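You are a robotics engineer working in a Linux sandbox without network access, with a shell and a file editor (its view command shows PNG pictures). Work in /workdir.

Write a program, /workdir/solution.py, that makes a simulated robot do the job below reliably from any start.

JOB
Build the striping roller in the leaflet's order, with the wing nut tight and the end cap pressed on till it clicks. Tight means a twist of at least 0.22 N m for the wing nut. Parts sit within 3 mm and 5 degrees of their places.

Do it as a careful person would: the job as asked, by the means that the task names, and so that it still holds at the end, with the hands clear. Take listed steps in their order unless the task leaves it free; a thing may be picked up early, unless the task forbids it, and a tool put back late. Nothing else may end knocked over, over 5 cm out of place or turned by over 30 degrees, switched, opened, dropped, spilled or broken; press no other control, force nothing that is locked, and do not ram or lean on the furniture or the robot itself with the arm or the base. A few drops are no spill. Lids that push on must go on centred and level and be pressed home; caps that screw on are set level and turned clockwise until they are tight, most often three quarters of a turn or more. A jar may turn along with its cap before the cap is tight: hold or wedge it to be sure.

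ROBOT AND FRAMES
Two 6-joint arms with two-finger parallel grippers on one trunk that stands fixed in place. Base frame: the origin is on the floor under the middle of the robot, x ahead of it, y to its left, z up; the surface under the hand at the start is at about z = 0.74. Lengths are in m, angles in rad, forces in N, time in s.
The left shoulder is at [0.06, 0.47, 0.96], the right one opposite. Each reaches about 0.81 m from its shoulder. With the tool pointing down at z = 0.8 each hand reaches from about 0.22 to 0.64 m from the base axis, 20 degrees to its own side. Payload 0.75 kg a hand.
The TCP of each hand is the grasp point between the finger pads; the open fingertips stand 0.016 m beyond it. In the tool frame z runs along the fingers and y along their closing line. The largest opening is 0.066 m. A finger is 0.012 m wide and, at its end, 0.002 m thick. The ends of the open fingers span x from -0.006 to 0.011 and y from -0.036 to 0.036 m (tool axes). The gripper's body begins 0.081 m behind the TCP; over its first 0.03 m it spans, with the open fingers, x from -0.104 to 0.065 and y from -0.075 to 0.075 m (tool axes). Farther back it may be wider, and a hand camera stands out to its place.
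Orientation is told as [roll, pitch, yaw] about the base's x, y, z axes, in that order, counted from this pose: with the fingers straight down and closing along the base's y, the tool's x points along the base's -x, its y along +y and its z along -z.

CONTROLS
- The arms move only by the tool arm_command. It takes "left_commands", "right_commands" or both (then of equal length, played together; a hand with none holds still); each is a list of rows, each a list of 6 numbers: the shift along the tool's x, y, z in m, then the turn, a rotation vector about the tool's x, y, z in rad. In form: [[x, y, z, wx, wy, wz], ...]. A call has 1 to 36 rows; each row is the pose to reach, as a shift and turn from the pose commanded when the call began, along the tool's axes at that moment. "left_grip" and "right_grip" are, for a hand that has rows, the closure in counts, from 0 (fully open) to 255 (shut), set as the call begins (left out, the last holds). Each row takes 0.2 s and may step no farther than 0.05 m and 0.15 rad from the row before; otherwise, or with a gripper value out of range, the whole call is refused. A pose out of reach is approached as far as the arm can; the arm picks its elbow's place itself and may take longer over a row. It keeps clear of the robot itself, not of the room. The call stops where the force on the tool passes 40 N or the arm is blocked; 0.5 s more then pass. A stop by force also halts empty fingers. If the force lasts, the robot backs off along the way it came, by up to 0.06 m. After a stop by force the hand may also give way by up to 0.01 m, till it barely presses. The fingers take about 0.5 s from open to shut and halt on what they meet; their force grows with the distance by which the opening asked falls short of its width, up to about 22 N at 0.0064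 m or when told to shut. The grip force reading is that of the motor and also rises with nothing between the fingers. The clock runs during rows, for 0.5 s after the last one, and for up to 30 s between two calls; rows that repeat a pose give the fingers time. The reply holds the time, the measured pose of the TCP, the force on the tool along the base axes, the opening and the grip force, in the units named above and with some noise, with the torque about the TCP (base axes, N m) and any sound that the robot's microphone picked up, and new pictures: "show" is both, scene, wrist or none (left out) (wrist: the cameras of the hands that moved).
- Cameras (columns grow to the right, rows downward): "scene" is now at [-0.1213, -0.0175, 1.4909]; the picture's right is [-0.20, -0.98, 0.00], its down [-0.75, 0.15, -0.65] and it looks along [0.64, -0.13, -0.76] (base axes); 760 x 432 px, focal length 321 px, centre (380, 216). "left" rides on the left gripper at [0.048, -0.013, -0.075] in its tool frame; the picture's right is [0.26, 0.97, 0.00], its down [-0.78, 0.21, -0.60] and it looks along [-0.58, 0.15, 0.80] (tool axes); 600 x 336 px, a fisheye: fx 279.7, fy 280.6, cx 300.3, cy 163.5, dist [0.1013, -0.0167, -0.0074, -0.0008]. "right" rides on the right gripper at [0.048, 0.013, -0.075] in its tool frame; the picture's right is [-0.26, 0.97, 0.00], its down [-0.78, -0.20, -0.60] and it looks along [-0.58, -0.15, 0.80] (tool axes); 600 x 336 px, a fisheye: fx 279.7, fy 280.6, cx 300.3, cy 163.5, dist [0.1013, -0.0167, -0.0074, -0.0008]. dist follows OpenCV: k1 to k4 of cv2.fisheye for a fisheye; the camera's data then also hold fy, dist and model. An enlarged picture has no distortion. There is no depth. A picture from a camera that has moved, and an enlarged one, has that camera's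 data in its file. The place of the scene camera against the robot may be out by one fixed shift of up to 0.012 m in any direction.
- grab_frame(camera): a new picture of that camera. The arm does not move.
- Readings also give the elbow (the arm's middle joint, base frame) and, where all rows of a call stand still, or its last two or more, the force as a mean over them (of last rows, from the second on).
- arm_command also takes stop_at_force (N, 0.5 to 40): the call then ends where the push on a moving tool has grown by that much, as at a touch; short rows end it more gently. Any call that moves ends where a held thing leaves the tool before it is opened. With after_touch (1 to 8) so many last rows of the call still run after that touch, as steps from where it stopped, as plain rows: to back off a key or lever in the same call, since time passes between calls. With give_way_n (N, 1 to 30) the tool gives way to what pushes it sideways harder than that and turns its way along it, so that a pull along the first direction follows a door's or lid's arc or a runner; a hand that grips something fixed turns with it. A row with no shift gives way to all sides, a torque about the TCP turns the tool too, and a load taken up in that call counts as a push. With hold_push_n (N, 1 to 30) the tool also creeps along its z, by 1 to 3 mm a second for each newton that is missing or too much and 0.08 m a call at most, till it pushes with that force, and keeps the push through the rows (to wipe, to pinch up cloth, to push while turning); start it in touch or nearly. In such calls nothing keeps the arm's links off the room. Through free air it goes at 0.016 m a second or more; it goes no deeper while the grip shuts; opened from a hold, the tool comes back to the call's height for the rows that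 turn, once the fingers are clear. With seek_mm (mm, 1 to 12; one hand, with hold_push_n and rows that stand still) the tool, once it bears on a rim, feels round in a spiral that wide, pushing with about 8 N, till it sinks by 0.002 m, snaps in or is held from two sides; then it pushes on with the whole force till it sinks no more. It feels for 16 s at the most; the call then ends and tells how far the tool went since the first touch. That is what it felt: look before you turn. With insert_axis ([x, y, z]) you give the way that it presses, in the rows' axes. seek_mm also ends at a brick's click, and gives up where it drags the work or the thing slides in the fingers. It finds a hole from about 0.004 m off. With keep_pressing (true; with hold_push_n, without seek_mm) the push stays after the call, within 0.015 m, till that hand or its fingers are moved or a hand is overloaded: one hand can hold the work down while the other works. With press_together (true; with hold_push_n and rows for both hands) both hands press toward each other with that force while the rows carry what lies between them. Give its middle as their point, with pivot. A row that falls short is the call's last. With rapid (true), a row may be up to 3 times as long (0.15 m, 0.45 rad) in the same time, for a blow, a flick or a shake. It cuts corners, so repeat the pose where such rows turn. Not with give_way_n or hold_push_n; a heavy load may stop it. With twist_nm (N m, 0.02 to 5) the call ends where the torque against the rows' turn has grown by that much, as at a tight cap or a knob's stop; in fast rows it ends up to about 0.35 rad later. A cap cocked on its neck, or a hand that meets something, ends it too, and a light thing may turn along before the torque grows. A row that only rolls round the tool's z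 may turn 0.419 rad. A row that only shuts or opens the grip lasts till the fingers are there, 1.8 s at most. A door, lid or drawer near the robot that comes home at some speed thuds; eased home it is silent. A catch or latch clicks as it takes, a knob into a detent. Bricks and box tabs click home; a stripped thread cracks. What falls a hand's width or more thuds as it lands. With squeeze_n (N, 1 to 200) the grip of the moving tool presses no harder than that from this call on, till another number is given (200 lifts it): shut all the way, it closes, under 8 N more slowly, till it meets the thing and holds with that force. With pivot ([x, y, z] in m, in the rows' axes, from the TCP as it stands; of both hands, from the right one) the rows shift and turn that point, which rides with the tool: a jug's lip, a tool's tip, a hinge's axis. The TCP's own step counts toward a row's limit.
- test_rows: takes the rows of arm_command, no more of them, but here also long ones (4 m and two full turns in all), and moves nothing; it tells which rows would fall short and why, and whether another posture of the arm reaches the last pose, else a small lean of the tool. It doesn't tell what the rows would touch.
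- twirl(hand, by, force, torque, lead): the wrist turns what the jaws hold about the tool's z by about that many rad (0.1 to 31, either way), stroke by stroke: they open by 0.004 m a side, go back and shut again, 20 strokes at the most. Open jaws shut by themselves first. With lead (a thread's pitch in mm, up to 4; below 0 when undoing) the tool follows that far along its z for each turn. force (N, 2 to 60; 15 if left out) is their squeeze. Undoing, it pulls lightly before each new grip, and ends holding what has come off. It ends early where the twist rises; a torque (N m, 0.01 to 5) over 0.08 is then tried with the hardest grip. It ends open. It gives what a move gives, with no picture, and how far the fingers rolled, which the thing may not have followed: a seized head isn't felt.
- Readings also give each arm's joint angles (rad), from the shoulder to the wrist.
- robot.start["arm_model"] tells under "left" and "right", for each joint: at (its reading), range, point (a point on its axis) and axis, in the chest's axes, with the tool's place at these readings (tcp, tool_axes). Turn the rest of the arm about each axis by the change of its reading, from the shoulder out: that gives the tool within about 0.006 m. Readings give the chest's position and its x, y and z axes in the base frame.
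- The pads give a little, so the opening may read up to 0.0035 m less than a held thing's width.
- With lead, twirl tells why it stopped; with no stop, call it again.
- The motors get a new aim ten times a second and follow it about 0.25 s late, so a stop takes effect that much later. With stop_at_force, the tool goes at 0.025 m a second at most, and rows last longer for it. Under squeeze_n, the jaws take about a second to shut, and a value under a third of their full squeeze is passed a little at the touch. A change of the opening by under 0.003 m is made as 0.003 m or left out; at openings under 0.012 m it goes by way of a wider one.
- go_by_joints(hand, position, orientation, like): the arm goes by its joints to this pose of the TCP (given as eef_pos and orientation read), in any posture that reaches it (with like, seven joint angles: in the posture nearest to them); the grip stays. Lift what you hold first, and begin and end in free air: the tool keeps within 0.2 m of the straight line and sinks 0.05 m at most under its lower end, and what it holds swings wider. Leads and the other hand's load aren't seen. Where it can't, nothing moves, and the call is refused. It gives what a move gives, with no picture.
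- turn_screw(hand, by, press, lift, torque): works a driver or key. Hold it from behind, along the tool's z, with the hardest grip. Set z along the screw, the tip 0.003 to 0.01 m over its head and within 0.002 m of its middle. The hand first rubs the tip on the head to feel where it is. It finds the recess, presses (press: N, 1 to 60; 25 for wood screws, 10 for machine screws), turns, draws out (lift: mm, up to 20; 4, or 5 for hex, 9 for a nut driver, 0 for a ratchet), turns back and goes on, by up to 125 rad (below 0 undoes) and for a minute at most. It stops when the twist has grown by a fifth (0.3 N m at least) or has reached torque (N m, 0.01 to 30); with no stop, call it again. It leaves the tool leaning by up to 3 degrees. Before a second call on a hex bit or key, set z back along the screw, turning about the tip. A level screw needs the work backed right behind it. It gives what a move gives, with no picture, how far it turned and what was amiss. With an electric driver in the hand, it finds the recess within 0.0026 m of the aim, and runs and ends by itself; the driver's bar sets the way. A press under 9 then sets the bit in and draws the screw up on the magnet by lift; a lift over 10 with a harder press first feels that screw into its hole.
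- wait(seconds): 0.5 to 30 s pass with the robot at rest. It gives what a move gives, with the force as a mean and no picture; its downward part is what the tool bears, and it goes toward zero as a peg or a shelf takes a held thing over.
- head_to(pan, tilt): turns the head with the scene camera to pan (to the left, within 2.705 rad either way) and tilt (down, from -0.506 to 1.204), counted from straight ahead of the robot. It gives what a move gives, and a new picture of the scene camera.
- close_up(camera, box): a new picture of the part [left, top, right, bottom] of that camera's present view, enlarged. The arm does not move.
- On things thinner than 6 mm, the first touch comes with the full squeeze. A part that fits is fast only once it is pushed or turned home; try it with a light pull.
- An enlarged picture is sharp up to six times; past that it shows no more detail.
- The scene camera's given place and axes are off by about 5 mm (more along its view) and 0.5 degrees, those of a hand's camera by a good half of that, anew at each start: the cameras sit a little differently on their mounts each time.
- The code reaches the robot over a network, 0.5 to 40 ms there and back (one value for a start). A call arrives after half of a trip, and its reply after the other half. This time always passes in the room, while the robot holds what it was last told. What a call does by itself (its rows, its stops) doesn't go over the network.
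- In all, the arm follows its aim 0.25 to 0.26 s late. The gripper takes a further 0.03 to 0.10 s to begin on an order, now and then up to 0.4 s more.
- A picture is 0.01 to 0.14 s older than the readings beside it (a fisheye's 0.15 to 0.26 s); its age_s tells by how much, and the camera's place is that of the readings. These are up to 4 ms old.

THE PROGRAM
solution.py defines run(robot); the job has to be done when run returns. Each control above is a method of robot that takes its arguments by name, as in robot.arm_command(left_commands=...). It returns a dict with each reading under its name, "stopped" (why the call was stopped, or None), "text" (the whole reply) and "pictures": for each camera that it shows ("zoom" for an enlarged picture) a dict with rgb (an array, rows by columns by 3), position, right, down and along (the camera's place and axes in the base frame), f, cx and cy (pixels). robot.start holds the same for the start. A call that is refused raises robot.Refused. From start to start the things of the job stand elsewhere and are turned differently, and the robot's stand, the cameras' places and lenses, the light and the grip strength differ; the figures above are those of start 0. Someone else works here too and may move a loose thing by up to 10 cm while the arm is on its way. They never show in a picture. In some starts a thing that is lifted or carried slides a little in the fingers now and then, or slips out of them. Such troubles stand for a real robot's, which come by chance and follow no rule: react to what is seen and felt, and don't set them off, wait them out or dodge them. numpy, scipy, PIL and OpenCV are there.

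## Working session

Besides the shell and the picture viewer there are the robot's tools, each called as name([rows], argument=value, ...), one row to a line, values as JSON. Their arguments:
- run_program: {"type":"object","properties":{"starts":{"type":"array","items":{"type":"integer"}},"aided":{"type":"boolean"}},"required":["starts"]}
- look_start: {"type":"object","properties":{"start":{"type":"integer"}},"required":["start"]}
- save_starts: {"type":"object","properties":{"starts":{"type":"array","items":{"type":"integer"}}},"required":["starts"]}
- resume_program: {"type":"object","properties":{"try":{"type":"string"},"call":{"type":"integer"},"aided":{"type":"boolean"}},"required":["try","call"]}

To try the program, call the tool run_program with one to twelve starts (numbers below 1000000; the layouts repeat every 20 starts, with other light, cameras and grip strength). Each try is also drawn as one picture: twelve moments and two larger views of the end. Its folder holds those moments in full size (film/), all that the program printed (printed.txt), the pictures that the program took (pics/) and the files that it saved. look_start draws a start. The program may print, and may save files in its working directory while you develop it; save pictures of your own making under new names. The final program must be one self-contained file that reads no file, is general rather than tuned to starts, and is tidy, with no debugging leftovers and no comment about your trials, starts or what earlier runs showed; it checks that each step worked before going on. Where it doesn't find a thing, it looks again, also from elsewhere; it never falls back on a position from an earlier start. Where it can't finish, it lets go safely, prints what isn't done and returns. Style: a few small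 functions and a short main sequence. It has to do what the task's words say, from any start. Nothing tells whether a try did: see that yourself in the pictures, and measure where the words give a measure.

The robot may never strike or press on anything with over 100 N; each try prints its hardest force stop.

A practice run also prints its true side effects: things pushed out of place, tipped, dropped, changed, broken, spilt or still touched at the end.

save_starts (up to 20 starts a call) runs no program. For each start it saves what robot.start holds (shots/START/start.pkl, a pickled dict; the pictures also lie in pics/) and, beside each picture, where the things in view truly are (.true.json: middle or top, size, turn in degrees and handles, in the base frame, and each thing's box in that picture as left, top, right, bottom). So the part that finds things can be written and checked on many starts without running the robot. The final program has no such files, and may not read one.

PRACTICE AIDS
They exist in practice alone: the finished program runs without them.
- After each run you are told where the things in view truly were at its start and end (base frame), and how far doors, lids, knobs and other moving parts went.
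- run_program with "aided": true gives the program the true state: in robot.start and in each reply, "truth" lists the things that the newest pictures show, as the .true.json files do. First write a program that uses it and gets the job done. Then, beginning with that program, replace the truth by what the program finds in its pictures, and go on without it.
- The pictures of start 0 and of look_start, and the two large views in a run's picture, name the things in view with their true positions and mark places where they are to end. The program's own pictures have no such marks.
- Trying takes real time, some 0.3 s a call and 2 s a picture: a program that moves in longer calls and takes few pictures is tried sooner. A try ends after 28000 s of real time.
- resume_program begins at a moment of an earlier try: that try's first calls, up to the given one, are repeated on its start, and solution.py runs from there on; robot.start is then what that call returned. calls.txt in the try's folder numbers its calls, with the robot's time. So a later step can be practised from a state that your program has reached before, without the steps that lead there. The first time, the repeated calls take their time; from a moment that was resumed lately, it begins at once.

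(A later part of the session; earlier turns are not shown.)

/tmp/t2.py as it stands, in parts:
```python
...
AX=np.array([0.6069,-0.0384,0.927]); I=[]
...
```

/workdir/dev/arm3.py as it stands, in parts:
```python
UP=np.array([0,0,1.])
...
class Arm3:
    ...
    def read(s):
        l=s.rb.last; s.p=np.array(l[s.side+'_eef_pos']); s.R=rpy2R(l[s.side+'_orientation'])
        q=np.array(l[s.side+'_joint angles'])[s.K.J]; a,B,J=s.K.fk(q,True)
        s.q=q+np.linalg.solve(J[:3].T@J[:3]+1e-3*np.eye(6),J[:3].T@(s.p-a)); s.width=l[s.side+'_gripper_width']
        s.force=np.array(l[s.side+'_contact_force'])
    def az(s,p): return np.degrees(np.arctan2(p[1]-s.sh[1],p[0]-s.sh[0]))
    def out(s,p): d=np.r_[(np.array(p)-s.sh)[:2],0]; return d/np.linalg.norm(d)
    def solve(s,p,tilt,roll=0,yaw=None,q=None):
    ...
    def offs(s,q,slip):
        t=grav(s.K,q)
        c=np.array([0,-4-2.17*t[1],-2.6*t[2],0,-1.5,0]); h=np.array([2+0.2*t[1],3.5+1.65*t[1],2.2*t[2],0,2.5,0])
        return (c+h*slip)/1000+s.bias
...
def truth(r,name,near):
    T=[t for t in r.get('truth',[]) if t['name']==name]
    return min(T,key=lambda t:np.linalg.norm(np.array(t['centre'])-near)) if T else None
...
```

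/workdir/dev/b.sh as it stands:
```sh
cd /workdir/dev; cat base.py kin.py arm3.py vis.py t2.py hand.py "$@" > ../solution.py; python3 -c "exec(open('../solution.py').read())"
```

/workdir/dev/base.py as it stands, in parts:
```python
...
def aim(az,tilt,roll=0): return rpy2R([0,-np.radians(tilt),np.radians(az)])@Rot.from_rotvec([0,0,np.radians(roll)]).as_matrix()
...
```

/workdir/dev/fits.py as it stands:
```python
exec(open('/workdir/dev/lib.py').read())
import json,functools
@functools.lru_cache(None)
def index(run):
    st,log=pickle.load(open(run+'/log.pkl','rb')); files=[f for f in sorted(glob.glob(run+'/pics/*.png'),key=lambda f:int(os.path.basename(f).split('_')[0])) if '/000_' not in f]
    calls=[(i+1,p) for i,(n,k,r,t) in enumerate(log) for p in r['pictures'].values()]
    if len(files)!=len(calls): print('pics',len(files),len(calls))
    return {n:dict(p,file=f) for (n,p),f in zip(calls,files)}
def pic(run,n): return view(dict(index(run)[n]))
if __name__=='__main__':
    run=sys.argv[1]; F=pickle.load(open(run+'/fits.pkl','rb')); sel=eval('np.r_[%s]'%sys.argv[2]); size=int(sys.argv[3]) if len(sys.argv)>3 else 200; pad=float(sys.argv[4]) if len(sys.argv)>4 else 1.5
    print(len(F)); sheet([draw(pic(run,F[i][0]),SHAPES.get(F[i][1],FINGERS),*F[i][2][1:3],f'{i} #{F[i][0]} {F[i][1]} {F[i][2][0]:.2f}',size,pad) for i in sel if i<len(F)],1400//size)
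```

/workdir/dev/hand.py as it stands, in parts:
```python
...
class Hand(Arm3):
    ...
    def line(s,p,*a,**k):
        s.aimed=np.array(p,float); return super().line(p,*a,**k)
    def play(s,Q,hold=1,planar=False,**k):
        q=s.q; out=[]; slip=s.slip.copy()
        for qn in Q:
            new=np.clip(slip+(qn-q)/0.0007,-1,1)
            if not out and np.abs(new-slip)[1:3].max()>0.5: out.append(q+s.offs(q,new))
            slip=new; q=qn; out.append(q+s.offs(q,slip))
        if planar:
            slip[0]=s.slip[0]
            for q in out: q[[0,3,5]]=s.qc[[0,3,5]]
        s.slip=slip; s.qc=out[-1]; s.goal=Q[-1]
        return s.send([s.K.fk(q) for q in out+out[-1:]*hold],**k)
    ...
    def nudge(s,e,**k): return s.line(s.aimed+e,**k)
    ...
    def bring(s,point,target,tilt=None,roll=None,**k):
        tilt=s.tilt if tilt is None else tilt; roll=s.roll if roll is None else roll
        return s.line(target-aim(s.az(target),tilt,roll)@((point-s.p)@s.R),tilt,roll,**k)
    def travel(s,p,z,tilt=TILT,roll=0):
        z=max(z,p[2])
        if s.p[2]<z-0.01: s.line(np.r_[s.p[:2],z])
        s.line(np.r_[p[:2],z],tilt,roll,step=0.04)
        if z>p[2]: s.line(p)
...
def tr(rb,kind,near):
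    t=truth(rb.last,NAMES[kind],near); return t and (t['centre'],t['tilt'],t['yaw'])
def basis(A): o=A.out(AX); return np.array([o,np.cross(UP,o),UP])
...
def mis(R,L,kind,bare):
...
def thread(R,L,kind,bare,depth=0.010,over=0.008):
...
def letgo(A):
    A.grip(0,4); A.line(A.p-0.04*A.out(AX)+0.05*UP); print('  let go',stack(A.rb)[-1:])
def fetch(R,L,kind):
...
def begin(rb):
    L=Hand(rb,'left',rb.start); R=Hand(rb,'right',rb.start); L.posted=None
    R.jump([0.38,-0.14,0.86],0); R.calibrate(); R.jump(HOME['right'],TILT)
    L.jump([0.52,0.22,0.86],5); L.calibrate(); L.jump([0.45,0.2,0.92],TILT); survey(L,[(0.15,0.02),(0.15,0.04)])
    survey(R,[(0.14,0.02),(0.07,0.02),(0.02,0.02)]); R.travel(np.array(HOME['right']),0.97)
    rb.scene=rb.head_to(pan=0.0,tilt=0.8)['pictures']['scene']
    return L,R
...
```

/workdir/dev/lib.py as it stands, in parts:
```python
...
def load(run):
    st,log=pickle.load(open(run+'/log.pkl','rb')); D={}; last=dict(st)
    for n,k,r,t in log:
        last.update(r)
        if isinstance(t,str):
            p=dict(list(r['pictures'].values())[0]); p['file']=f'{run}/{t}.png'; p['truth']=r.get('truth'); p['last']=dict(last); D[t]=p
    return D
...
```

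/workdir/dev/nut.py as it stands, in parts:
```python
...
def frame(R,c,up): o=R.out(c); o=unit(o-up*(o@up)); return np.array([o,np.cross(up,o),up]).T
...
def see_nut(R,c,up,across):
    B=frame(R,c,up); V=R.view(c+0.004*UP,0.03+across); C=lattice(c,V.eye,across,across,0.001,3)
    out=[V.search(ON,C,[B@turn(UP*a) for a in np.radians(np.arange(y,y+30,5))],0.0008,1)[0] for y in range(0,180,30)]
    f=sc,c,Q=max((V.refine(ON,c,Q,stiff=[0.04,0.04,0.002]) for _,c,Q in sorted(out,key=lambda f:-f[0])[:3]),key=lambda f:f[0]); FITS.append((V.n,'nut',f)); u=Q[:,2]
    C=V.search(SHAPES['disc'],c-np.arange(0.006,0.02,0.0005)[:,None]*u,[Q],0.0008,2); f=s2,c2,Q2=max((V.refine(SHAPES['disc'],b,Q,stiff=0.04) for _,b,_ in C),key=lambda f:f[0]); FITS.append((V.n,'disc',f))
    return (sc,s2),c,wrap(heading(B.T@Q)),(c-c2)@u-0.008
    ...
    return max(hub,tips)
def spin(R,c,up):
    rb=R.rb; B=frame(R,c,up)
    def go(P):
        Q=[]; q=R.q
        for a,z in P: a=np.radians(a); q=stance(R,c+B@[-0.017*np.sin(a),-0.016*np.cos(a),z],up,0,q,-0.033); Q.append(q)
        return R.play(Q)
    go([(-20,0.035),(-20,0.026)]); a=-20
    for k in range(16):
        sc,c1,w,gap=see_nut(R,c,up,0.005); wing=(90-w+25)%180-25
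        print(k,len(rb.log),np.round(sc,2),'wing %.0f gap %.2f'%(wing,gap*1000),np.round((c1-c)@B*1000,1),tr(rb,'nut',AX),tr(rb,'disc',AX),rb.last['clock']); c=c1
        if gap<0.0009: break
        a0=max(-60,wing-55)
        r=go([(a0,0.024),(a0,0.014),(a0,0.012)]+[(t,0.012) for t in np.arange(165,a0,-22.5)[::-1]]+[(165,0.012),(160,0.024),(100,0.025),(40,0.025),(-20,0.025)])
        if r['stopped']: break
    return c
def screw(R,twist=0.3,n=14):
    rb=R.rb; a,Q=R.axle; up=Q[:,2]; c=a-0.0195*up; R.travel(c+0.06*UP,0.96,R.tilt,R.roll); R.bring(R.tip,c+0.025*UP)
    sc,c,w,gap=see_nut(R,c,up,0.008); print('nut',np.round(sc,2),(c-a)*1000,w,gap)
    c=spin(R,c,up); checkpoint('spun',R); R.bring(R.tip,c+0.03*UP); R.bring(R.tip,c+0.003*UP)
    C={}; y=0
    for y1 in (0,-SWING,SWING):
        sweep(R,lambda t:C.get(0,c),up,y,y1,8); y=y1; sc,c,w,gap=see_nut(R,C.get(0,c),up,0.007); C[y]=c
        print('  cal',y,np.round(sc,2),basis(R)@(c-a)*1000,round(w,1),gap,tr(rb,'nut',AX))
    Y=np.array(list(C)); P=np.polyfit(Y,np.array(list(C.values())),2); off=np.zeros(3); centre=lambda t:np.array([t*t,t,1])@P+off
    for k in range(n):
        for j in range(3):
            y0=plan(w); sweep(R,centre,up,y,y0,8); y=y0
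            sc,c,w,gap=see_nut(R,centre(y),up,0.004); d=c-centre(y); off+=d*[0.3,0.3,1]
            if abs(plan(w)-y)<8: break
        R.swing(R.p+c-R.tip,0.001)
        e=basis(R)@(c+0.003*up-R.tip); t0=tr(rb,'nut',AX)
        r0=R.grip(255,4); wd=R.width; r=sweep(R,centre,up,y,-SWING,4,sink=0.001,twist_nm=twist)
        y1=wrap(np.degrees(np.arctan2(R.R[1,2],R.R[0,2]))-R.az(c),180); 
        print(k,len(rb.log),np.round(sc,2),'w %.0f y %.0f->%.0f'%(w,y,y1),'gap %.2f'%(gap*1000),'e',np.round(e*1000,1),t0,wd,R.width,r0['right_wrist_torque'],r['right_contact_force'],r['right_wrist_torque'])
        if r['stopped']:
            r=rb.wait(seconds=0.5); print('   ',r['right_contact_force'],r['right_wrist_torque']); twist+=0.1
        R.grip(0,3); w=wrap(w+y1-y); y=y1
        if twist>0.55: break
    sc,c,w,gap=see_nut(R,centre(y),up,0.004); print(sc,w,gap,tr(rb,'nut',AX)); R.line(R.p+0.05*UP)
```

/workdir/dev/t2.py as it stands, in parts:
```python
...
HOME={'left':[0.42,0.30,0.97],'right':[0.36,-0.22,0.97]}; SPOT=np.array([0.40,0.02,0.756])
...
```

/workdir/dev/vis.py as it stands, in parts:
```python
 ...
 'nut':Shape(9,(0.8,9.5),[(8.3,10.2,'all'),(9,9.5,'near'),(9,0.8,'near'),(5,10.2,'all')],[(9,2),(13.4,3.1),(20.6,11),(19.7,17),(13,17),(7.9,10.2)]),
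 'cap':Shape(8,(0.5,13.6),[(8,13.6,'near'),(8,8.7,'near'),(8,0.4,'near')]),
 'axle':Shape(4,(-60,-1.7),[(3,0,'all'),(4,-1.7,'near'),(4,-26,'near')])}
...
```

```bash
cd /workdir; cat > /tmp/c.py <<'E'
exec(open('/workdir/dev/lib.py').read())
st,log=pickle.load(open('runs/029_start2/log.pkl','rb'))
for i in list(range(80,90))+list(range(115,146)):
    n,k,r,t=log[i]
    if n=='arm_command': print(i+1,len(k['right_commands']),k.get('right_grip'),r['right_eef_pos'],np.round((np.array(r['right_eef_pos'])-t[1])*1000,1),r['right_contact_force'],r['right_wrist_torque'],r['clock'])
k=log[85][1]; print(np.round(np.array(k['right_commands'])[:,:3]@(log[83][3][2].T)*1000,1))
E
python3 /tmp/c.py; python3 dev/fits.py runs/029_start2 "26:34" 340 2.5
```

```text
81 6 None [0.599, -0.038, 0.9594] [ -0.3  -3.7 -13.9] [-11.0, -9.0, -2.3] [0.22, -0.13, 0.0] 899.2
82 5 None [0.6016, -0.0415, 0.9412] [-1.9  1.  -7.3] [0.0, 1.1, 2.6] [-0.15, 0.09, -0.04] 900.8
84 4 None [0.5924, -0.0227, 0.9412] [-1.4  0.2 -6.6] [0.4, 0.3, 1.9] [-0.05, 0.08, -0.02] 902.4
86 16 None [0.5978, -0.0269, 0.941] [ -2.3  -3.  -13.2] [-11.2, -8.5, -0.3] [0.09, -0.19, 0.05] 906.4
88 16 None [0.5973, -0.0242, 0.9416] [ -2.3  -2.5 -13.9] [-11.0, -9.5, -1.5] [0.09, -0.21, 0.07] 910.4
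90 16 None [0.5965, -0.0245, 0.9411] [ -2.4  -2.7 -14.1] [-10.2, -8.8, -1.1] [0.13, -0.18, 0.03] 914.4
116 16 None [0.5956, -0.0247, 0.9419] [ -2.6  -2.6 -13.5] [-9.6, -9.2, -1.0] [0.19, -0.12, 0.0] 966.6
117 5 None [0.6022, -0.0414, 0.949] [ -1.3   1.1 -30.1] [11.2, 8.6, -2.0] [0.1, -0.18, 0.0] 968.1
118 5 None [0.6017, -0.0395, 0.9205] [ 0.5 -1.8 -7. ] [1.7, 1.2, 3.2] [-0.07, 0.19, -0.03] 969.7
119 3 None [0.6006, -0.0396, 0.9225] [ -0.4  -2.  -30.1] [12.5, 10.6, -1.2] [-0.1, 0.19, -0.04] 970.8
121 7 None [0.5961, -0.0386, 0.9175] [ -2.1  -2.1 -13.5] [-9.1, -10.6, -0.1] [0.18, -0.05, 0.15] 973.0
123 11 None [0.6035, -0.0404, 0.9182] [ -2.8  -1.9 -13.1] [-14.2, -7.7, -1.1] [0.04, -0.17, -0.12] 976.0
125 6 None [0.5983, -0.0384, 0.9194] [ -2.1  -1.5 -30.2] [13.1, 9.9, -1.2] [-0.08, 0.16, 0.04] 978.0
127 1 None [0.5988, -0.0393, 0.9193] [ -3.6   0.1 -30.3] [12.4, 10.0, -1.1] [-0.17, 0.11, 0.03] 979.0
128 1 None [0.5996, -0.0404, 0.9199] [ -3.4  -0.2 -29.7] [11.1, 9.4, -1.7] [-0.06, 0.06, 0.0] 979.9
129 4 255 [0.5997, -0.0412, 0.9198] [ -3.3  -1.  -29.8] [3.5, 2.8, 0.0] [0.1, -0.27, -0.04] 981.6
130 11 None [0.6022, -0.0408, 0.927] [  1.3  -5.2 -11.4] [-8.5, -10.6, 0.1] [0.07, -0.19, 0.19] 984.3
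131 3 0 [0.5995, -0.0379, 0.9246] [ -1.4  -2.3 -13.8] [-0.7, -1.1, 0.4] [0.0, 0.05, 0.01] 985.9
132 11 None [0.6026, -0.0426, 0.9176] [ -2.   -2.1 -13.2] [-13.2, -8.1, -0.3] [0.01, -0.17, -0.09] 988.6
134 1 None [0.6022, -0.0421, 0.9175] [ -0.4  -4.2 -13.3] [-13.1, -7.8, -0.8] [0.03, -0.18, -0.1] 989.6
135 1 None [0.6015, -0.0411, 0.9177] [ -0.3  -4.2 -13.1] [-10.5, -6.6, 0.1] [-0.02, -0.11, -0.1] 990.3
136 4 255 [0.6012, -0.0407, 0.9177] [ -0.6  -3.8 -13.1] [-7.6, -5.7, 0.8] [-0.02, -0.04, 0.02] 991.8
137 19 None [0.6026, -0.0409, 0.9266] [  1.6  -5.1 -11.3] [-8.2, -10.0, -0.8] [0.01, -0.13, 0.19] 996.6
138 3 0 [0.6003, -0.0379, 0.9268] [ -0.7  -2.1 -11.1] [-4.1, -4.6, 1.2] [0.09, -0.05, 0.08] 997.9
139 11 None [0.6023, -0.0424, 0.9173] [ -2.4  -1.8 -13. ] [-12.6, -7.9, 0.0] [-0.02, -0.21, -0.11] 1000.6
141 9 None [0.5985, -0.0379, 0.9229] [ -2.6  -2.  -12.5] [-9.0, -9.5, 0.4] [0.18, -0.08, 0.12] 1003.2
143 1 None [0.6005, -0.0393, 0.9227] [ -3.3  -0.  -12.7] [-10.2, -9.9, -0.6] [0.07, -0.12, 0.1] 1004.2
144 1 None [0.6012, -0.0402, 0.9228] [ -3.4   0.1 -12.6] [-7.3, -8.1, -0.6] [0.09, -0.09, 0.09] 1004.9
145 4 255 [0.6015, -0.0407, 0.9229] [ -3.1  -0.4 -12.5] [-9.9, -8.7, -0.6] [0.17, -0.15, 0.18] 1006.4
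146 5 None [0.6004, -0.04, 0.9265] [ -0.8  -3.9 -12.5] [-9.0, -9.8, 0.6] [0.17, -0.1, 0.18] 1008.0
[[  0.9  -1.1  23.6]
 [ -7.6 -10.3  22.8]
 [ -7.2 -10.6 -11.6]
 [ -7.1 -10.7 -13.6]
 [-16.4  -6.4  10.2]
 [-22.3  -4.    9.6]
 [-26.8   0.4   9.3]
 [-27.4   7.6  -8.5]
 [-27.1  13.8  -8.5]
 [-24.4  19.6  -8.5]
 [-24.4  19.6  -8.5]
 [-25.9  18.5  28.3]
 [-24.7  -2.7  22.2]
 [ -8.4  -9.    5.7]
 [  6.3  -1.    6.4]
 [  6.3  -1.    6.4]]
102
```

View /workdir/runs/029_start2/film.png

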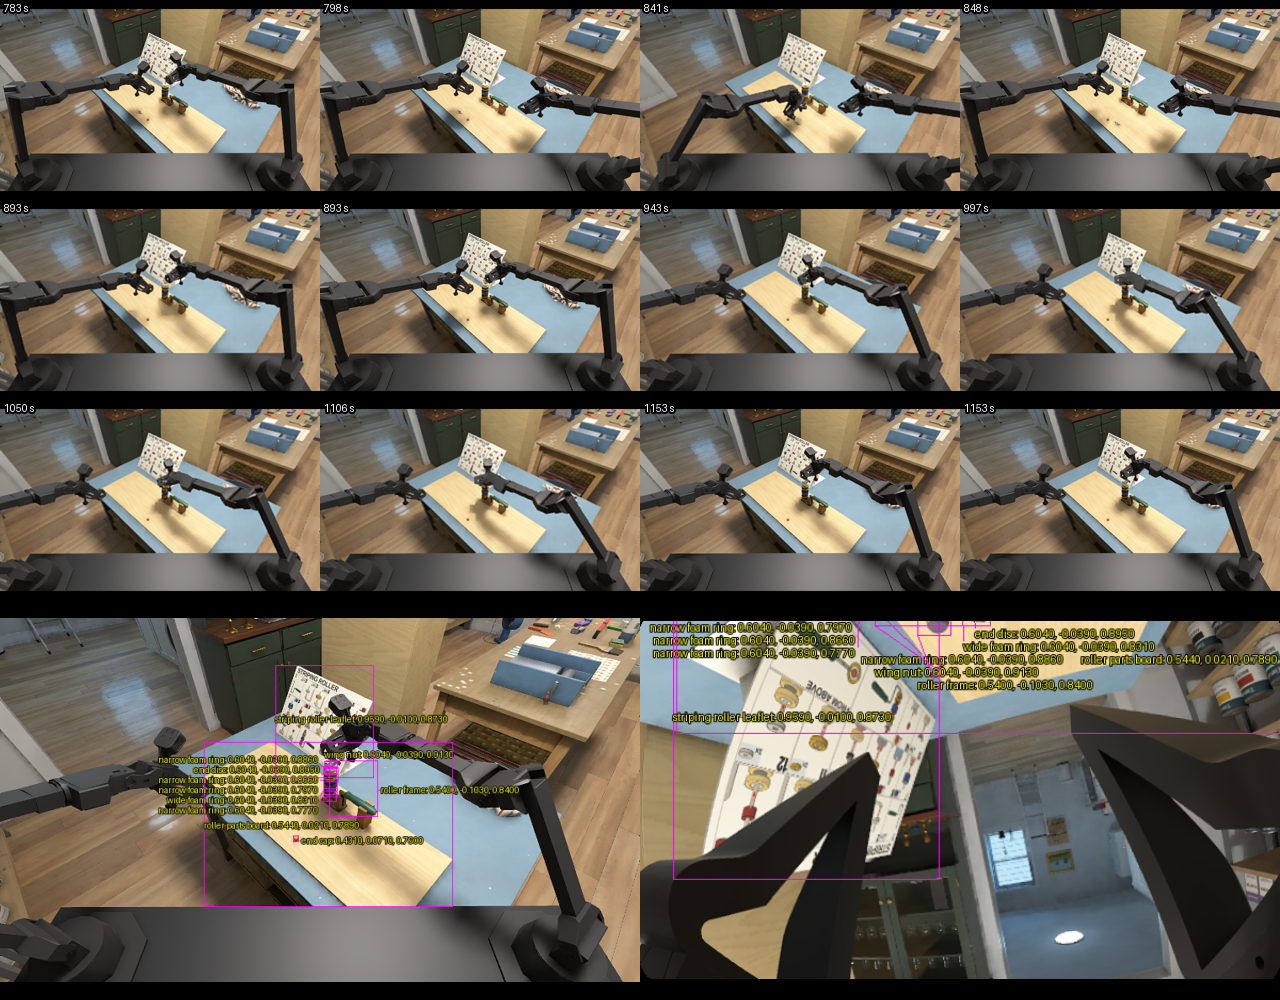

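```bash
cd /workdir; python3 - <<'E'
s=open('dev/hand.py').read()
s=s.replace("if not out and np.abs(new-slip)[1:3].max()>0.5: out.append(q+s.offs(q,new))","if (not out or k0) and np.abs(new-slip)[1:3].max()>0.5: out.append(q+s.offs(q,new))").replace("def play(s,Q,hold=1,planar=False,**k):","def play(s,Q,hold=1,planar=False,k0=False,**k):")
open('dev/hand.py','w').write(s)
s=open('dev/nut.py').read()
a=s.index("def spin"); b=s.index("def screw")
s=s[:a]+'''def spin(R,c,up,n=16,stop=0.0009):
    rb=R.rb; B=frame(R,c,up)
    def go(P):
        Q=[]; q=R.q; finger=(R.corner-[0,0.033,0]); p=R.p+R.R@finger
        for x in P:
            x=c+B@x/1000; n=int(np.ceil(np.linalg.norm(x-p)/0.013))
            for t in np.r_[np.arange(1,n+1)/n,1]: y=p+(x-p)*t; q=R.solve(y-aim(R.az(y+0.033*B[:,1]),R.tilt,R.roll)@finger,R.tilt,R.roll,q=q); Q.append(q)
            p=x
        return R.play(Q,k0=True,hold=0)
    go([(0,-28,35),(0,-28,10)])
    for k in range(n):
        sc,c1,w,gap=see_nut(R,c,up,0.005); wing=(90-w+25)%180-25
        print(k,len(rb.log),np.round(sc,2),'wing %.0f gap %.2f'%(wing,gap*1000),np.round((c1-c)@B*1000,1),np.round((R.tip-0.033*R.R[:,1]-c1)@B*1000,1),tr(rb,'nut',AX),tr(rb,'disc',AX),rb.last['clock']); c=c1
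        if gap<stop: break
        r=go([(24,-28,10),(24,-13,10),(-14,-13,10),(-14,21,10),(-15,-28,10)])
        if r['stopped']: break
    return c
'''+s[b:]
open('dev/nut.py','w').write(s)
E
cat > dev/e15.py <<'E'
def cap(R,L):
    rb=R.rb; fetch(R,L,'cap'); thread(R,L,'cap',0.028,depth=0)
    for k in range(9):
        r=R.nudge(-0.005*R.axle[1][:,2],step=0.002,planar=True); sc,e,gap,lean=mis(R,L,'cap',0.028)
        print(k,np.round(sc,2),np.round(basis(R)@e*1000,1),'gap %.1f'%(gap*1000),np.round((R.p-R.aimed)*1000,1),r['right_contact_force'],tr(rb,'cap',AX),truth(rb.last,'roller frame',AX)['centre'])
        if 'click' in r['text']: break
    letgo(R)
def main(rb):
    L,R=begin(rb)
    fetch(R,L,'nut'); thread(R,L,'nut',0.06,depth=0.006); letgo(R)
    L.travel(np.array([0.42,0.3,1.0]),0.97)
    a,Q=R.axle; up=Q[:,2]; c=a-0.0195*up; R.travel(c+0.06*UP,0.96,R.tilt,R.roll); R.bring(R.tip,c+0.025*UP)
    sc,c,w,gap=see_nut(R,c,up,0.008); print('nut',np.round(sc,2),(c-a)*1000,w,gap)
    spin(R,c,up,12,-1); R.line(R.p+0.05*UP); R.travel(np.array(HOME['right']),0.97)
    cap(R,L)
E
sed -i "s/'cap':Shape(8,(0.5,13.6)/'cap':Shape(8,(0.5,13.6)/" dev/vis.py; sh dev/b.sh nut.py e15.py
```

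```text
(no output)
```

run_program(starts=[1,2,4,5,6,7], aided=true)

```text
start 1: the program ran to its end; ended at 347 s after 242 calls; force stops 1, the hardest at 40 N; side effects: none; picture: runs/030_start1/film.png
truly, at the start (base frame, m): end disc middle [0.541, 0.181, 0.756], turned -135.0 degrees; narrow foam ring middle [0.658, 0.191, 0.757], turned -135.0 degrees; short spacer middle [0.59, 0.23, 0.756], turned -135.0 degrees; narrow foam ring middle [0.714, 0.248, 0.757], turned -135.0 degrees; long spacer middle [0.336, -0.025, 0.76], turned -135.0 degrees; wide foam ring middle [0.318, -0.148, 0.765], turned -135.0 degrees; long spacer middle [0.29, -0.071, 0.76], turned -135.0 degrees; narrow foam ring middle [0.375, -0.092, 0.757], turned -135.0 degrees; short spacer middle [0.636, 0.276, 0.756], turned -135.0 degrees; narrow foam ring middle [0.689, 0.329, 0.757], turned -135.0 degrees; end disc middle [0.385, 0.025, 0.756], turned -135.0 degrees; wing nut middle [0.488, 0.127, 0.76], turned -135.0 degrees; end cap middle [0.431, 0.071, 0.76], turned -135.0 degrees; roller frame middle [0.541, -0.102, 0.84], turned -135.0 degrees; roller parts board middle [0.544, 0.021, 0.789], turned -135.0 degrees
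truly, at the end (base frame, m): end disc middle [0.541, 0.181, 0.756], turned -135.0 degrees; narrow foam ring middle [0.658, 0.191, 0.757], turned -135.0 degrees; short spacer middle [0.59, 0.23, 0.756], turned -135.0 degrees; narrow foam ring middle [0.714, 0.248, 0.757], turned -135.0 degrees; long spacer middle [0.336, -0.025, 0.76], turned -135.0 degrees; wide foam ring middle [0.318, -0.148, 0.765], turned -135.0 degrees; long spacer middle [0.29, -0.071, 0.76], turned -135.0 degrees; narrow foam ring middle [0.375, -0.092, 0.757], turned -135.0 degrees; short spacer middle [0.636, 0.276, 0.756], turned -135.0 degrees; narrow foam ring middle [0.689, 0.329, 0.757], turned -135.0 degrees; end disc middle [0.385, 0.026, 0.756], turned -135.0 degrees; wing nut middle [0.604, -0.039, 0.916], turned -152.0 degrees; end cap middle [0.546, 0.013, 0.76], turned -147.0 degrees; roller frame middle [0.541, -0.103, 0.84], turned -135.0 degrees; roller parts board middle [0.544, 0.021, 0.789], turned -135.0 degrees

start 2: the program ran to its end; ended at 165 s after 117 calls; force stops 0; side effects: none; picture: runs/030_start2/film.png
truly, at the start (base frame, m): end disc middle [0.541, 0.18, 0.756], turned -135.0 degrees; narrow foam ring middle [0.658, 0.191, 0.757], turned -135.0 degrees; short spacer middle [0.59, 0.23, 0.756], turned -135.0 degrees; narrow foam ring middle [0.714, 0.247, 0.757], turned -135.0 degrees; long spacer middle [0.336, -0.025, 0.76], turned -135.0 degrees; wide foam ring middle [0.318, -0.148, 0.765], turned -135.0 degrees; long spacer middle [0.29, -0.071, 0.76], turned -135.0 degrees; narrow foam ring middle [0.375, -0.092, 0.757], turned -135.0 degrees; short spacer middle [0.636, 0.276, 0.756], turned -135.0 degrees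; narrow foam ring middle [0.689, 0.329, 0.757], turned -135.0 degrees; end disc middle [0.385, 0.025, 0.756], turned -135.0 degrees; wing nut middle [0.488, 0.127, 0.76], turned -135.0 degrees; end cap middle [0.431, 0.071, 0.76], turned -135.0 degrees; roller frame middle [0.541, -0.103, 0.84], turned -135.0 degrees; roller parts board middle [0.544, 0.021, 0.789], turned -135.0 degrees
truly, at the end (base frame, m): end disc middle [0.541, 0.18, 0.756], turned -135.0 degrees; narrow foam ring middle [0.658, 0.191, 0.757], turned -135.0 degrees; short spacer middle [0.59, 0.23, 0.756], turned -135.0 degrees; narrow foam ring middle [0.714, 0.248, 0.757], turned -135.0 degrees; long spacer middle [0.336, -0.025, 0.76], turned -135.0 degrees; wide foam ring middle [0.318, -0.148, 0.765], turned -135.0 degrees; long spacer middle [0.29, -0.071, 0.76], turned -135.0 degrees; narrow foam ring middle [0.375, -0.092, 0.757], turned -135.0 degrees; short spacer middle [0.636, 0.276, 0.756], turned -135.0 degrees; narrow foam ring middle [0.689, 0.329, 0.757], turned -135.0 degrees; end disc middle [0.386, 0.024, 0.756], turned -135.0 degrees; wing nut middle [0.387, -0.01, 0.761], turned -126.0 degrees; end cap middle [0.431, 0.071, 0.76], turned -135.0 degrees; roller parts board middle [0.544, 0.021, 0.789], turned -135.0 degrees; roller frame middle [0.541, -0.103, 0.84], turned -135.0 degrees
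SHORT fetch

start 4: the program ran to its end; ended at 102 s after 72 calls; force stops 0; side effects: striper disc1 is still touched; picture: runs/030_start4/film.png
truly, at the start (base frame, m): end disc middle [0.541, 0.181, 0.756], turned -135.0 degrees; narrow foam ring middle [0.658, 0.191, 0.757], turned -135.0 degrees; short spacer middle [0.59, 0.23, 0.756], turned -135.0 degrees; narrow foam ring middle [0.714, 0.248, 0.757], turned -135.0 degrees; long spacer middle [0.336, -0.025, 0.76], turned -135.0 degrees; wide foam ring middle [0.318, -0.148, 0.765], turned -135.0 degrees; long spacer middle [0.29, -0.071, 0.76], turned -135.0 degrees; narrow foam ring middle [0.375, -0.092, 0.757], turned -135.0 degrees; short spacer middle [0.636, 0.276, 0.756], turned -135.0 degrees; narrow foam ring middle [0.689, 0.329, 0.757], turned -135.0 degrees; end disc middle [0.385, 0.025, 0.756], turned -135.0 degrees; wing nut middle [0.488, 0.127, 0.76], turned -135.0 degrees; end cap middle [0.431, 0.071, 0.76], turned -135.0 degrees; roller frame middle [0.541, -0.102, 0.84], turned -135.0 degrees; roller parts board middle [0.544, 0.021, 0.789], turned -135.0 degrees
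truly, at the end (base frame, m): end disc middle [0.541, 0.181, 0.756], turned -135.0 degrees; narrow foam ring middle [0.658, 0.191, 0.757], turned -135.0 degrees; short spacer middle [0.59, 0.23, 0.756], turned -135.0 degrees; narrow foam ring middle [0.714, 0.248, 0.757], turned -135.0 degrees; long spacer middle [0.336, -0.025, 0.76], turned -135.0 degrees; wide foam ring middle [0.318, -0.148, 0.765], turned -135.0 degrees; long spacer middle [0.29, -0.071, 0.76], turned -135.0 degrees; narrow foam ring middle [0.375, -0.092, 0.757], turned -135.0 degrees; short spacer middle [0.636, 0.276, 0.756], turned -135.0 degrees; narrow foam ring middle [0.689, 0.329, 0.757], turned -135.0 degrees; end disc middle [0.586, -0.013, 0.945], turned -137.0 degrees; wing nut middle [0.39, 0.002, 0.76], turned -75.0 degrees; end cap middle [0.431, 0.071, 0.76], turned -135.0 degrees; roller frame middle [0.541, -0.102, 0.84], turned -135.0 degrees; roller parts board middle [0.545, 0.021, 0.789], turned -135.0 degrees; striping roller leaflet middle [1.006, 0.007, 0.873], turned -133.0 degrees
SHORT fit

start 5: the program ran to its end; ended at 126 s after 88 calls; force stops 0; side effects: striper disc1 is still touched; striper disc1 does not stay where it was left; picture: runs/030_start5/film.png
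truly, at the start (base frame, m): end disc middle [0.541, 0.181, 0.756], turned -135.0 degrees; narrow foam ring middle [0.658, 0.191, 0.757], turned -135.0 degrees; short spacer middle [0.59, 0.23, 0.756], turned -135.0 degrees; narrow foam ring middle [0.714, 0.248, 0.757], turned -135.0 degrees; long spacer middle [0.336, -0.025, 0.76], turned -135.0 degrees; wide foam ring middle [0.318, -0.148, 0.765], turned -135.0 degrees; long spacer middle [0.29, -0.071, 0.76], turned -135.0 degrees; narrow foam ring middle [0.375, -0.092, 0.757], turned -135.0 degrees; short spacer middle [0.636, 0.276, 0.756], turned -135.0 degrees; narrow foam ring middle [0.689, 0.329, 0.757], turned -135.0 degrees; end disc middle [0.385, 0.025, 0.756], turned -135.0 degrees; wing nut middle [0.488, 0.127, 0.76], turned -135.0 degrees; end cap middle [0.431, 0.071, 0.76], turned -135.0 degrees; roller frame middle [0.541, -0.102, 0.84], turned -135.0 degrees; roller parts board middle [0.544, 0.021, 0.789], turned -135.0 degrees
truly, at the end (base frame, m): end disc middle [0.541, 0.181, 0.756], turned -135.0 degrees; narrow foam ring middle [0.658, 0.191, 0.757], turned -135.0 degrees; short spacer middle [0.59, 0.23, 0.756], turned -135.0 degrees; narrow foam ring middle [0.714, 0.248, 0.757], turned -135.0 degrees; long spacer middle [0.336, -0.025, 0.76], turned -135.0 degrees; wide foam ring middle [0.318, -0.148, 0.765], turned -135.0 degrees; long spacer middle [0.29, -0.071, 0.76], turned -135.0 degrees; narrow foam ring middle [0.375, -0.092, 0.757], turned -135.0 degrees; short spacer middle [0.636, 0.276, 0.756], turned -135.0 degrees; narrow foam ring middle [0.689, 0.329, 0.757], turned -135.0 degrees; end disc middle [0.589, -0.03, 0.937], turned -87.0 degrees; wing nut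 middle [0.409, 0.024, 0.76], turned -97.0 degrees; end cap middle [0.431, 0.071, 0.76], turned -135.0 degrees; roller frame middle [0.541, -0.102, 0.84], turned -135.0 degrees; roller parts board middle [0.544, 0.021, 0.789], turned -135.0 degrees; striping roller leaflet middle [0.971, 0.036, 0.873], turned -139.0 degrees
SHORT fit

start 6: the program ran to its end; ended at 161 s after 115 calls; force stops 0; side effects: none; picture: runs/030_start6/film.png
truly, at the start (base frame, m): end disc middle [0.541, 0.18, 0.756], turned -135.0 degrees; narrow foam ring middle [0.658, 0.191, 0.757], turned -135.0 degrees; short spacer middle [0.59, 0.23, 0.756], turned -135.0 degrees; narrow foam ring middle [0.714, 0.247, 0.757], turned -135.0 degrees; long spacer middle [0.336, -0.025, 0.76], turned -135.0 degrees; wide foam ring middle [0.318, -0.148, 0.765], turned -135.0 degrees; long spacer middle [0.29, -0.071, 0.76], turned -135.0 degrees; narrow foam ring middle [0.375, -0.092, 0.757], turned -135.0 degrees; short spacer middle [0.636, 0.276, 0.756], turned -135.0 degrees; narrow foam ring middle [0.689, 0.329, 0.757], turned -135.0 degrees; end disc middle [0.385, 0.025, 0.756], turned -135.0 degrees; wing nut middle [0.488, 0.127, 0.76], turned -135.0 degrees; end cap middle [0.431, 0.071, 0.76], turned -135.0 degrees; roller frame middle [0.541, -0.103, 0.84], turned -135.0 degrees; roller parts board middle [0.544, 0.021, 0.789], turned -135.0 degrees
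truly, at the end (base frame, m): end disc middle [0.541, 0.18, 0.756], turned -135.0 degrees; narrow foam ring middle [0.658, 0.191, 0.757], turned -135.0 degrees; short spacer middle [0.59, 0.23, 0.756], turned -135.0 degrees; narrow foam ring middle [0.714, 0.247, 0.757], turned -135.0 degrees; long spacer middle [0.336, -0.025, 0.76], turned -135.0 degrees; wide foam ring middle [0.318, -0.149, 0.765], turned -135.0 degrees; long spacer middle [0.29, -0.071, 0.76], turned -135.0 degrees; narrow foam ring middle [0.375, -0.092, 0.757], turned -135.0 degrees; short spacer middle [0.636, 0.276, 0.756], turned -135.0 degrees; narrow foam ring middle [0.689, 0.329, 0.757], turned -135.0 degrees; end disc middle [0.386, 0.024, 0.756], turned -135.0 degrees; wing nut middle [0.416, -0.003, 0.759], turned -139.0 degrees; end cap middle [0.431, 0.071, 0.76], turned -135.0 degrees; roller parts board middle [0.544, 0.021, 0.789], turned -135.0 degrees; roller frame middle [0.541, -0.103, 0.84], turned -135.0 degrees
SHORT fetch

start 7: the program ran to its end; ended at 163 s after 115 calls; force stops 0; side effects: none; picture: runs/030_start7/film.png
truly, at the start (base frame, m): end disc middle [0.541, 0.181, 0.756], turned -135.0 degrees; narrow foam ring middle [0.658, 0.191, 0.757], turned -135.0 degrees; short spacer middle [0.59, 0.23, 0.756], turned -135.0 degrees; narrow foam ring middle [0.714, 0.248, 0.757], turned -135.0 degrees; long spacer middle [0.336, -0.025, 0.76], turned -135.0 degrees; wide foam ring middle [0.318, -0.148, 0.765], turned -135.0 degrees; long spacer middle [0.29, -0.071, 0.76], turned -135.0 degrees; narrow foam ring middle [0.375, -0.092, 0.757], turned -135.0 degrees; short spacer middle [0.636, 0.276, 0.756], turned -135.0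 degrees; narrow foam ring middle [0.689, 0.329, 0.757], turned -135.0 degrees; end disc middle [0.385, 0.025, 0.756], turned -135.0 degrees; wing nut middle [0.488, 0.127, 0.76], turned -135.0 degrees; end cap middle [0.431, 0.071, 0.76], turned -135.0 degrees; roller frame middle [0.541, -0.102, 0.84], turned -135.0 degrees; roller parts board middle [0.544, 0.021, 0.789], turned -135.0 degrees
truly, at the end (base frame, m): end disc middle [0.541, 0.181, 0.756], turned -135.0 degrees; narrow foam ring middle [0.658, 0.191, 0.757], turned -135.0 degrees; short spacer middle [0.59, 0.23, 0.756], turned -135.0 degrees; narrow foam ring middle [0.714, 0.248, 0.757], turned -135.0 degrees; long spacer middle [0.336, -0.025, 0.76], turned -135.0 degrees; wide foam ring middle [0.318, -0.148, 0.765], turned -135.0 degrees; long spacer middle [0.29, -0.071, 0.76], turned -135.0 degrees; narrow foam ring middle [0.375, -0.092, 0.757], turned -135.0 degrees; short spacer middle [0.636, 0.276, 0.756], turned -135.0 degrees; narrow foam ring middle [0.689, 0.329, 0.757], turned -135.0 degrees; end disc middle [0.383, 0.027, 0.756], turned -135.0 degrees; wing nut middle [0.411, -0.009, 0.759], turned -157.0 degrees; end cap middle [0.431, 0.071, 0.76], turned -135.0 degrees; roller parts board middle [0.544, 0.021, 0.789], turned -135.0 degrees; roller frame middle [0.541, -0.102, 0.84], turned -135.0 degrees
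SHORT fetch
```

```bash
cd /workdir; for d in runs/030*; do echo == $d; cut -c1-200 $d/log.txt | grep -v -e survey -e fingers -e post | head -70; done | head -150
```

```text
== runs/030_start1
  far left nut 0.78 [ 1.7474  8.4776 -3.0206] [ 0.0447 -0.0012  0.999 ] -87
  held 0.64 0.0172 [-0.4618 -5.1986  1.6132] [-0.0464  0.0928  0.9946] ([0.489, 0.127, 0.813], 9, -135.0)
  put 5 0.00539999999999996
  far right nut 0.76 [ 11.4131 -13.7336   4.8733] [ 0.0594 -0.0619  0.9963] 9
  held 0.41 0.003 [12.9328 -2.043   7.7828] [0.1704 0.0049 0.9854] ([0.393, -0.01, 0.807], 4, -126.0)
  far right nut 0.75 [ 10.1057 -12.7328   4.6533] [ 0.0648 -0.0724  0.9953] 4
  held 0.65 0.0172 [-0.2661  0.172   0.3049] [ 0.0516 -0.0676  0.9964] ([0.395, -0.012, 0.81], 1, -125.0)
   0 [0.71 0.89 0.4  0.76] e [-1.8 -0.7] gap 12.9 lean [ 0.8 -0.4] T [  0.6  -2.3 -13.5] 0
     settle 3
   1 [0.7  0.89 0.39 0.73] e [ 1.3 -1. ] gap -0.2 lean [-0.1 -0.3] T [ 3.4 -1.9 -0.5] 0
     settle 8
   2 [0.7  0.91 0.39 0.74] e [0.6 1.3] gap 0.4 lean [ 0.4 -0.4] T [ 2.5  0.1 -0.5] 0
     settle 6
   3 [0.67 0.9  0.39 0.64] e [ 1.8 -0.2] gap 1.0 lean [0.1 0.1] T [ 3.3 -0.5 -1.5] 0
     peck 5 [-0.3 -0.3 -1.7] [ -0.2  -0.3 -13. ]
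   4 [0.67 0.92 0.37 0.45] e [-0.1  0.7] gap -8.9 lean [ 0.8 -0.3] T [ 1.9 -0.7  8.5] 0
  let go [(0.916, 'wing nut', [0.605, -0.039], 0, -141.0)]
nut [0.69 0.14] [ -2.6022   3.5213 -20.1743] -3.7607399747981276 0.0015951594867638814
0 128 [0.71 0.13] wing 94 gap -0.61 [ 0.2 -1.8 -0.4] [ -0.5 -26.8   8.6] ([0.605, -0.039, 0.916], 0, -141.0) ([0.541, 0.181, 0.756], 0, -135.0) 166.1
1 130 [0.74 0.19] wing 95 gap -0.65 [ 0.7 -1.9  0.7] [-17.3 -30.    7.4] ([0.605, -0.039, 0.916], 0, -143.0) ([0.541, 0.181, 0.756], 0, -135.0) 172.1
2 132 [0.7  0.16] wing 94 gap 6.26 [-1.2 -1.8 -4.5] [-11.4   6.   15.5] ([0.607, -0.04, 0.916], 1, -143.0) ([0.541, 0.181, 0.756], 0, -135.0) 178.6
3 134 [0.71 0.15] wing 95 gap 2.57 [0.2 1.5 5.2] [-17.  -33.6   2.5] ([0.604, -0.039, 0.916], 0, -143.0) ([0.541, 0.181, 0.756], 0, -135.0) 185.1
4 136 [0.72 0.18] wing 91 gap 0.04 [-1.8 -0.8 -4.8] [-11.7   4.4  15.3] ([0.606, -0.04, 0.916], 1, -139.0) ([0.541, 0.181, 0.756], 0, -135.0) 191.5
5 138 [0.72 0.15] wing 94 gap 0.52 [ 1.9 -0.1  4.6] [-18.7 -31.2   3.3] ([0.604, -0.039, 0.916], 0, -143.0) ([0.541, 0.181, 0.756], 0, -135.0) 197.9
6 140 [0.74 0.15] wing 96 gap 5.14 [-0.3  1.2 -0.1] [-16.6 -32.    6.7] ([0.604, -0.039, 0.916], 0, -144.0) ([0.541, 0.181, 0.756], 0, -135.0) 204.4
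7 142 [0.75 0.15] wing 99 gap 5.65 [ 0.1  0.4 -0.4] [-17.3 -31.9   7.8] ([0.604, -0.039, 0.916], 0, -147.0) ([0.541, 0.181, 0.756], 0, -135.0) 210.8
8 144 [0.78 0.17] wing 99 gap -3.44 [-0.2 -0.5  0.2] [-16.1 -32.4   7.3] ([0.604, -0.039, 0.916], 0, -147.0) ([0.541, 0.181, 0.756], 0, -135.0) 217.2
9 146 [0.78 0.16] wing 100 gap 6.11 [ 0.   0.3 -0. ] [-16.  -31.8   7.1] ([0.604, -0.039, 0.916], 0, -148.0) ([0.541, 0.181, 0.756], 0, -135.0) 223.7
10 148 [0.75 0.15] wing 101 gap 3.51 [ 0.2  0.4 -0.1] [-15.9 -32.1   8.8] ([0.604, -0.039, 0.916], 0, -149.0) ([0.541, 0.181, 0.756], 0, -135.0) 230.2
11 150 [0.75 0.17] wing 102 gap -2.31 [-0.4 -1.8 -1.2] [-16.5 -30.8   7.4] ([0.604, -0.039, 0.916], 0, -150.0) ([0.541, 0.181, 0.756], 0, -135.0) 236.6
  far right cap 0.82 [12.6581 -6.7934  0.9261] [ 0.0858 -0.072   0.9937] 54
  held 0.78 0.0145 [-0.4378  0.6648  1.6347] [ 0.0908 -0.0581  0.9942] ([0.428, 0.065, 0.793], 2, -136.0)
   >> 169 ['stops so far: 1, the hardest at 40 N', 'stopped in row 4 (right hand): the force on the tool passed its limit at 40 N (the readings are from after the stop); the commanded pose is now the 
   >> 170 ['stops so far: 1, the hardest at 40 N']
   >> 171 ['stops so far: 1, the hardest at 40 N']
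   0 [0.69 0.35 0.44 0.5 ] e [2.5 0.8] gap 16.8 lean [0.3 0.1] T [  4.7  -0.4 -24. ] 0
   >> 174 ['stops so far: 1, the hardest at 40 N']
   >> 175 ['stops so far: 1, the hardest at 40 N']
   >> 176 ['stops so far: 1, the hardest at 40 N']
   >> 177 ['stops so far: 1, the hardest at 40 N']
   >> 178 ['stops so far: 1, the hardest at 40 N']
   >> 179 ['stops so far: 1, the hardest at 40 N']
   >> 180 ['stops so far: 1, the hardest at 40 N']
   >> 181 ['stops so far: 1, the hardest at 40 N']
   >> 182 ['stops so far: 1, the hardest at 40 N']
     settle 9
   1 [0.69 0.47 0.41 0.49] e [-1.9  3.3] gap 1.0 lean [ 0.5 -0. ] T [  2.2  -3.5 -10. ] 1
   >> 185 ['stops so far: 1, the hardest at 40 N']
   >> 186 ['stops so far: 1, the hardest at 40 N']
   >> 187 ['stops so far: 1, the hardest at 40 N']
   >> 188 ['stops so far: 1, the hardest at 40 N']
   >> 189 ['stops so far: 1, the hardest at 40 N']
   >> 190 ['stops so far: 1, the hardest at 40 N']
   >> 191 ['stops so far: 1, the hardest at 40 N']
   >> 192 ['stops so far: 1, the hardest at 40 N']
   >> 193 ['stops so far: 1, the hardest at 40 N']
   >> 194 ['stops so far: 1, the hardest at 40 N']
     settle 10
   2 [0.69 0.52 0.55 0.49] e [-4.4 -3.4] gap 2.1 lean [-1.2  0.6] T [  4.7  -6.8 -13. ] 1
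   >> 197 ['stops so far: 1, the hardest at 40 N']
   >> 198 ['stops so far: 1, the hardest at 40 N']
   >> 199 ['stops so far: 1, the hardest at 40 N']
   >> 200 ['stops so far: 1, the hardest at 40 N']
   >> 201 ['stops so far: 1, the hardest at 40 N']
   >> 202 ['stops so far: 1, the hardest at 40 N']
     settle 6
   3 [0.69 0.43 0.61 0.44] e [-5.4  0.2] gap 1.1 lean [-0.1  0.3] T [  9.8  -1.9 -15. ] 1
   >> 205 ['stops so far: 1, the hardest at 40 N']
   >> 206 ['stops so far: 1, the hardest at 40 N']
   >> 207 ['stops so far: 1, the hardest at 40 N']
== runs/030_start2
  far left nut 0.75 [-0.8082  0.8048  0.7509] [0.0135 0.0011 0.9999] -84
  held 0.67 0.017 [-0.6791 -7.2265  4.7316] [-0.0044  0.0237  0.9997] ([0.488, 0.126, 0.811], 3, -135.0)
  put 5 0.007799999999999918
  far right nut 0.36 [-8.979  49.6366  1.413 ] [-0.0132 -0.126   0.9919] 37
  near 0.035 0.3
  near 0.014 0.28
  near 0 0.44
  held 0.31 0.0 [ 0.1379  1.9831 -4.1298] [-0.0773 -0.0834  0.9935] ([0.405, -0.002, 0.761], 90, -134.0)
  far right nut 0.35 [-4.2657 51.9116  2.0631] [ 0.0163 -0.1402  0.99  ] 36
  near 0.035 0.3
  near 0.014 0.28
  near 0 0.36
  held 0.24 0.0 [ 3.0373 -4.0261  2.765 ] [ 0.035  -0.241   0.9699] ([0.404, -0.003, 0.761], 90, -134.0)
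  far right nut 0.4 [ -2.2702  24.149  -21.1583] [0.1033 0.0472 0.9935] 20
  near 0.035 0.26
  near 0.014 0.29
  near 0 0.29
  held 0.15 0.0 [16.0727  4.2245  5.7421] [0.1039 0.2073 0.9727] ([0.387, -0.01, 0.761], 90, -126.0)
  far right nut 0.35 [-0.4933 43.5279  8.8463] [0.0356 0.0695 0.9969] 27
  near 0.035 0.3
  near 0.014 0.29
  near 0 0.31
  held 0.32 0.0 [ 2.4137 -0.417  -5.9921] [-0.0207  0.0319  0.9993] ([0.387, -0.01, 0.761], 90, -126.0)
SHORT fetch
== runs/030_start4
  far left nut 0.74 [3.6116 6.1334 0.4911] [-0.0373 -0.0396  0.9985] -77
  held 0.57 0.0168 [-0.6127 -3.905   0.4058] [-0.0633  0.0414  0.9971] ([0.486, 0.128, 0.812], 7, -135.0)
  put 5 0.006800000000000028
  far right nut 0.33 [ -9.1547  21.0192 -12.7801] [-0.0083  0.1166  0.9931] -21
  near 0.035 0.27
  near 0.014 0.27
  near 0 0.29
  held 0.16 0.0115 [ 5.0609 16.5066  4.6221] [-0.0584  0.1062  0.9926] ([0.39, 0.002, 0.76], 0, -75.0)
   0 [0.23 0.74 0.29 0.7 ] e [ 0.6 -6.3] gap 10.8 lean [-4.7 -4.8] T [ 145.2 -166.1  175.5] 0
SHORT fit
== runs/030_start5
  far left nut 0.7 [ 2.6401  7.4559 -0.581 ] [-0.0292 -0.063   0.9976] -77
  held 0.55 0.0169 [-1.3703 -3.7029  0.0267] [-0.087   0.0529  0.9948] ([0.487, 0.129, 0.812], 9, -137.0)
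  put 5 0.00660000000000005
  far right nut 0.68 [-0.307  -5.746   3.2591] [0.0056 0.016  0.9999] -15
  held 0.31 0.0029 [-8.3984  0.7119  3.4616] [-0.0287 -0.0125  0.9995] ([0.401, 0.018, 0.81], 2, -124.0)
  far right nut 0.74 [ 1.2748 -7.4323  2.1787] [-0.0123  0.0135  0.9998] -25
  held 0.21 0.0111 [2.1621 7.3069 1.7366] [ 0.0016 -0.0533  0.9986] ([0.409, 0.024, 0.76], 0, -97.0)
   0 [0.24 0.86 0.22 0.62] e [ 6.  -3.7] gap 5.6 lean [-2.5  0.8] T [ 116.7 -171.6  175.5] 0
SHORT fit
== runs/030_start6
  far left nut 0.77 [-1.7557  3.8408  1.5481] [0.0095 0.042  0.9991] -86
  held 0.64 0.017 [-0.247  -4.2514  3.257 ] [0.0093 0.0453 0.9989] ([0.491, 0.128, 0.811], 2, -135.0)
  put 5 0.008399999999999963
  far right nut 0.35 [-1.3711 35.5208 22.4559] [ 0.0944 -0.0065  0.9955] 24
  near 0.035 0.3
  near 0.014 0.24
  near 0 0.28
  held 0.19 0.0 [-8.6799  4.1568 -0.5721] [0.0362 0.0723 0.9967] ([0.416, -0.003, 0.759], 135, -139.0)
  far right nut 0.33 [ 8.8687 49.3103 16.7349] [ 0.0777 -0.1939  0.9779] 35
  near 0.035 0.27
  near 0.014 0.24
  near 0 0.29
  held 0.27 0.0 [-15.7403  -2.1518   9.272 ] [ 0.0749 -0.2219  0.9722] ([0.416, -0.003, 0.759], 135, -139.0)
  far right nut 0.32 [ 0.409  37.7234 20.6599] [0.1324 0.0902 0.9871] 24
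  near 0.035 0.26
  near 0.014 0.24
  near 0 0.26
  held 0.18 0.0 [-11.9802   4.4465   3.9158] [0.1631 0.0459 0.9855] ([0.416, -0.003, 0.759], 135, -139.0)
  far right nut 0.34 [ 9.8654 50.2953 17.2177] [ 0.0313 -0.2356  0.9713] 44
  near 0.035 0.26
  near 0.014 0.23
  near 0 0.34
  held 0.23 0.0 [-2.9089 -4.2902  9.0244] [ 0.1055 -0.2058  0.9729] ([0.416, -0.003, 0.759], 135, -139.0)
SHORT fetch
== runs/030_start7
  far left nut 0.71 [-3.4457  4.9015 -0.9432] [-0.0026 -0.0128  0.9999] -84
  held 0.56 0.017 [-0.4972 -5.278   0.0596] [-0.0779  0.057   0.9953] ([0.486, 0.126, 0.811], 8, -136.0)
  put 5 0.007499999999999951
  far right nut 0.35 [-18.6257  29.847   27.4997] [0.1219 0.0621 0.9906] 40
  near 0.035 0.29
  near 0.014 0.17
  near 0 0.26
```

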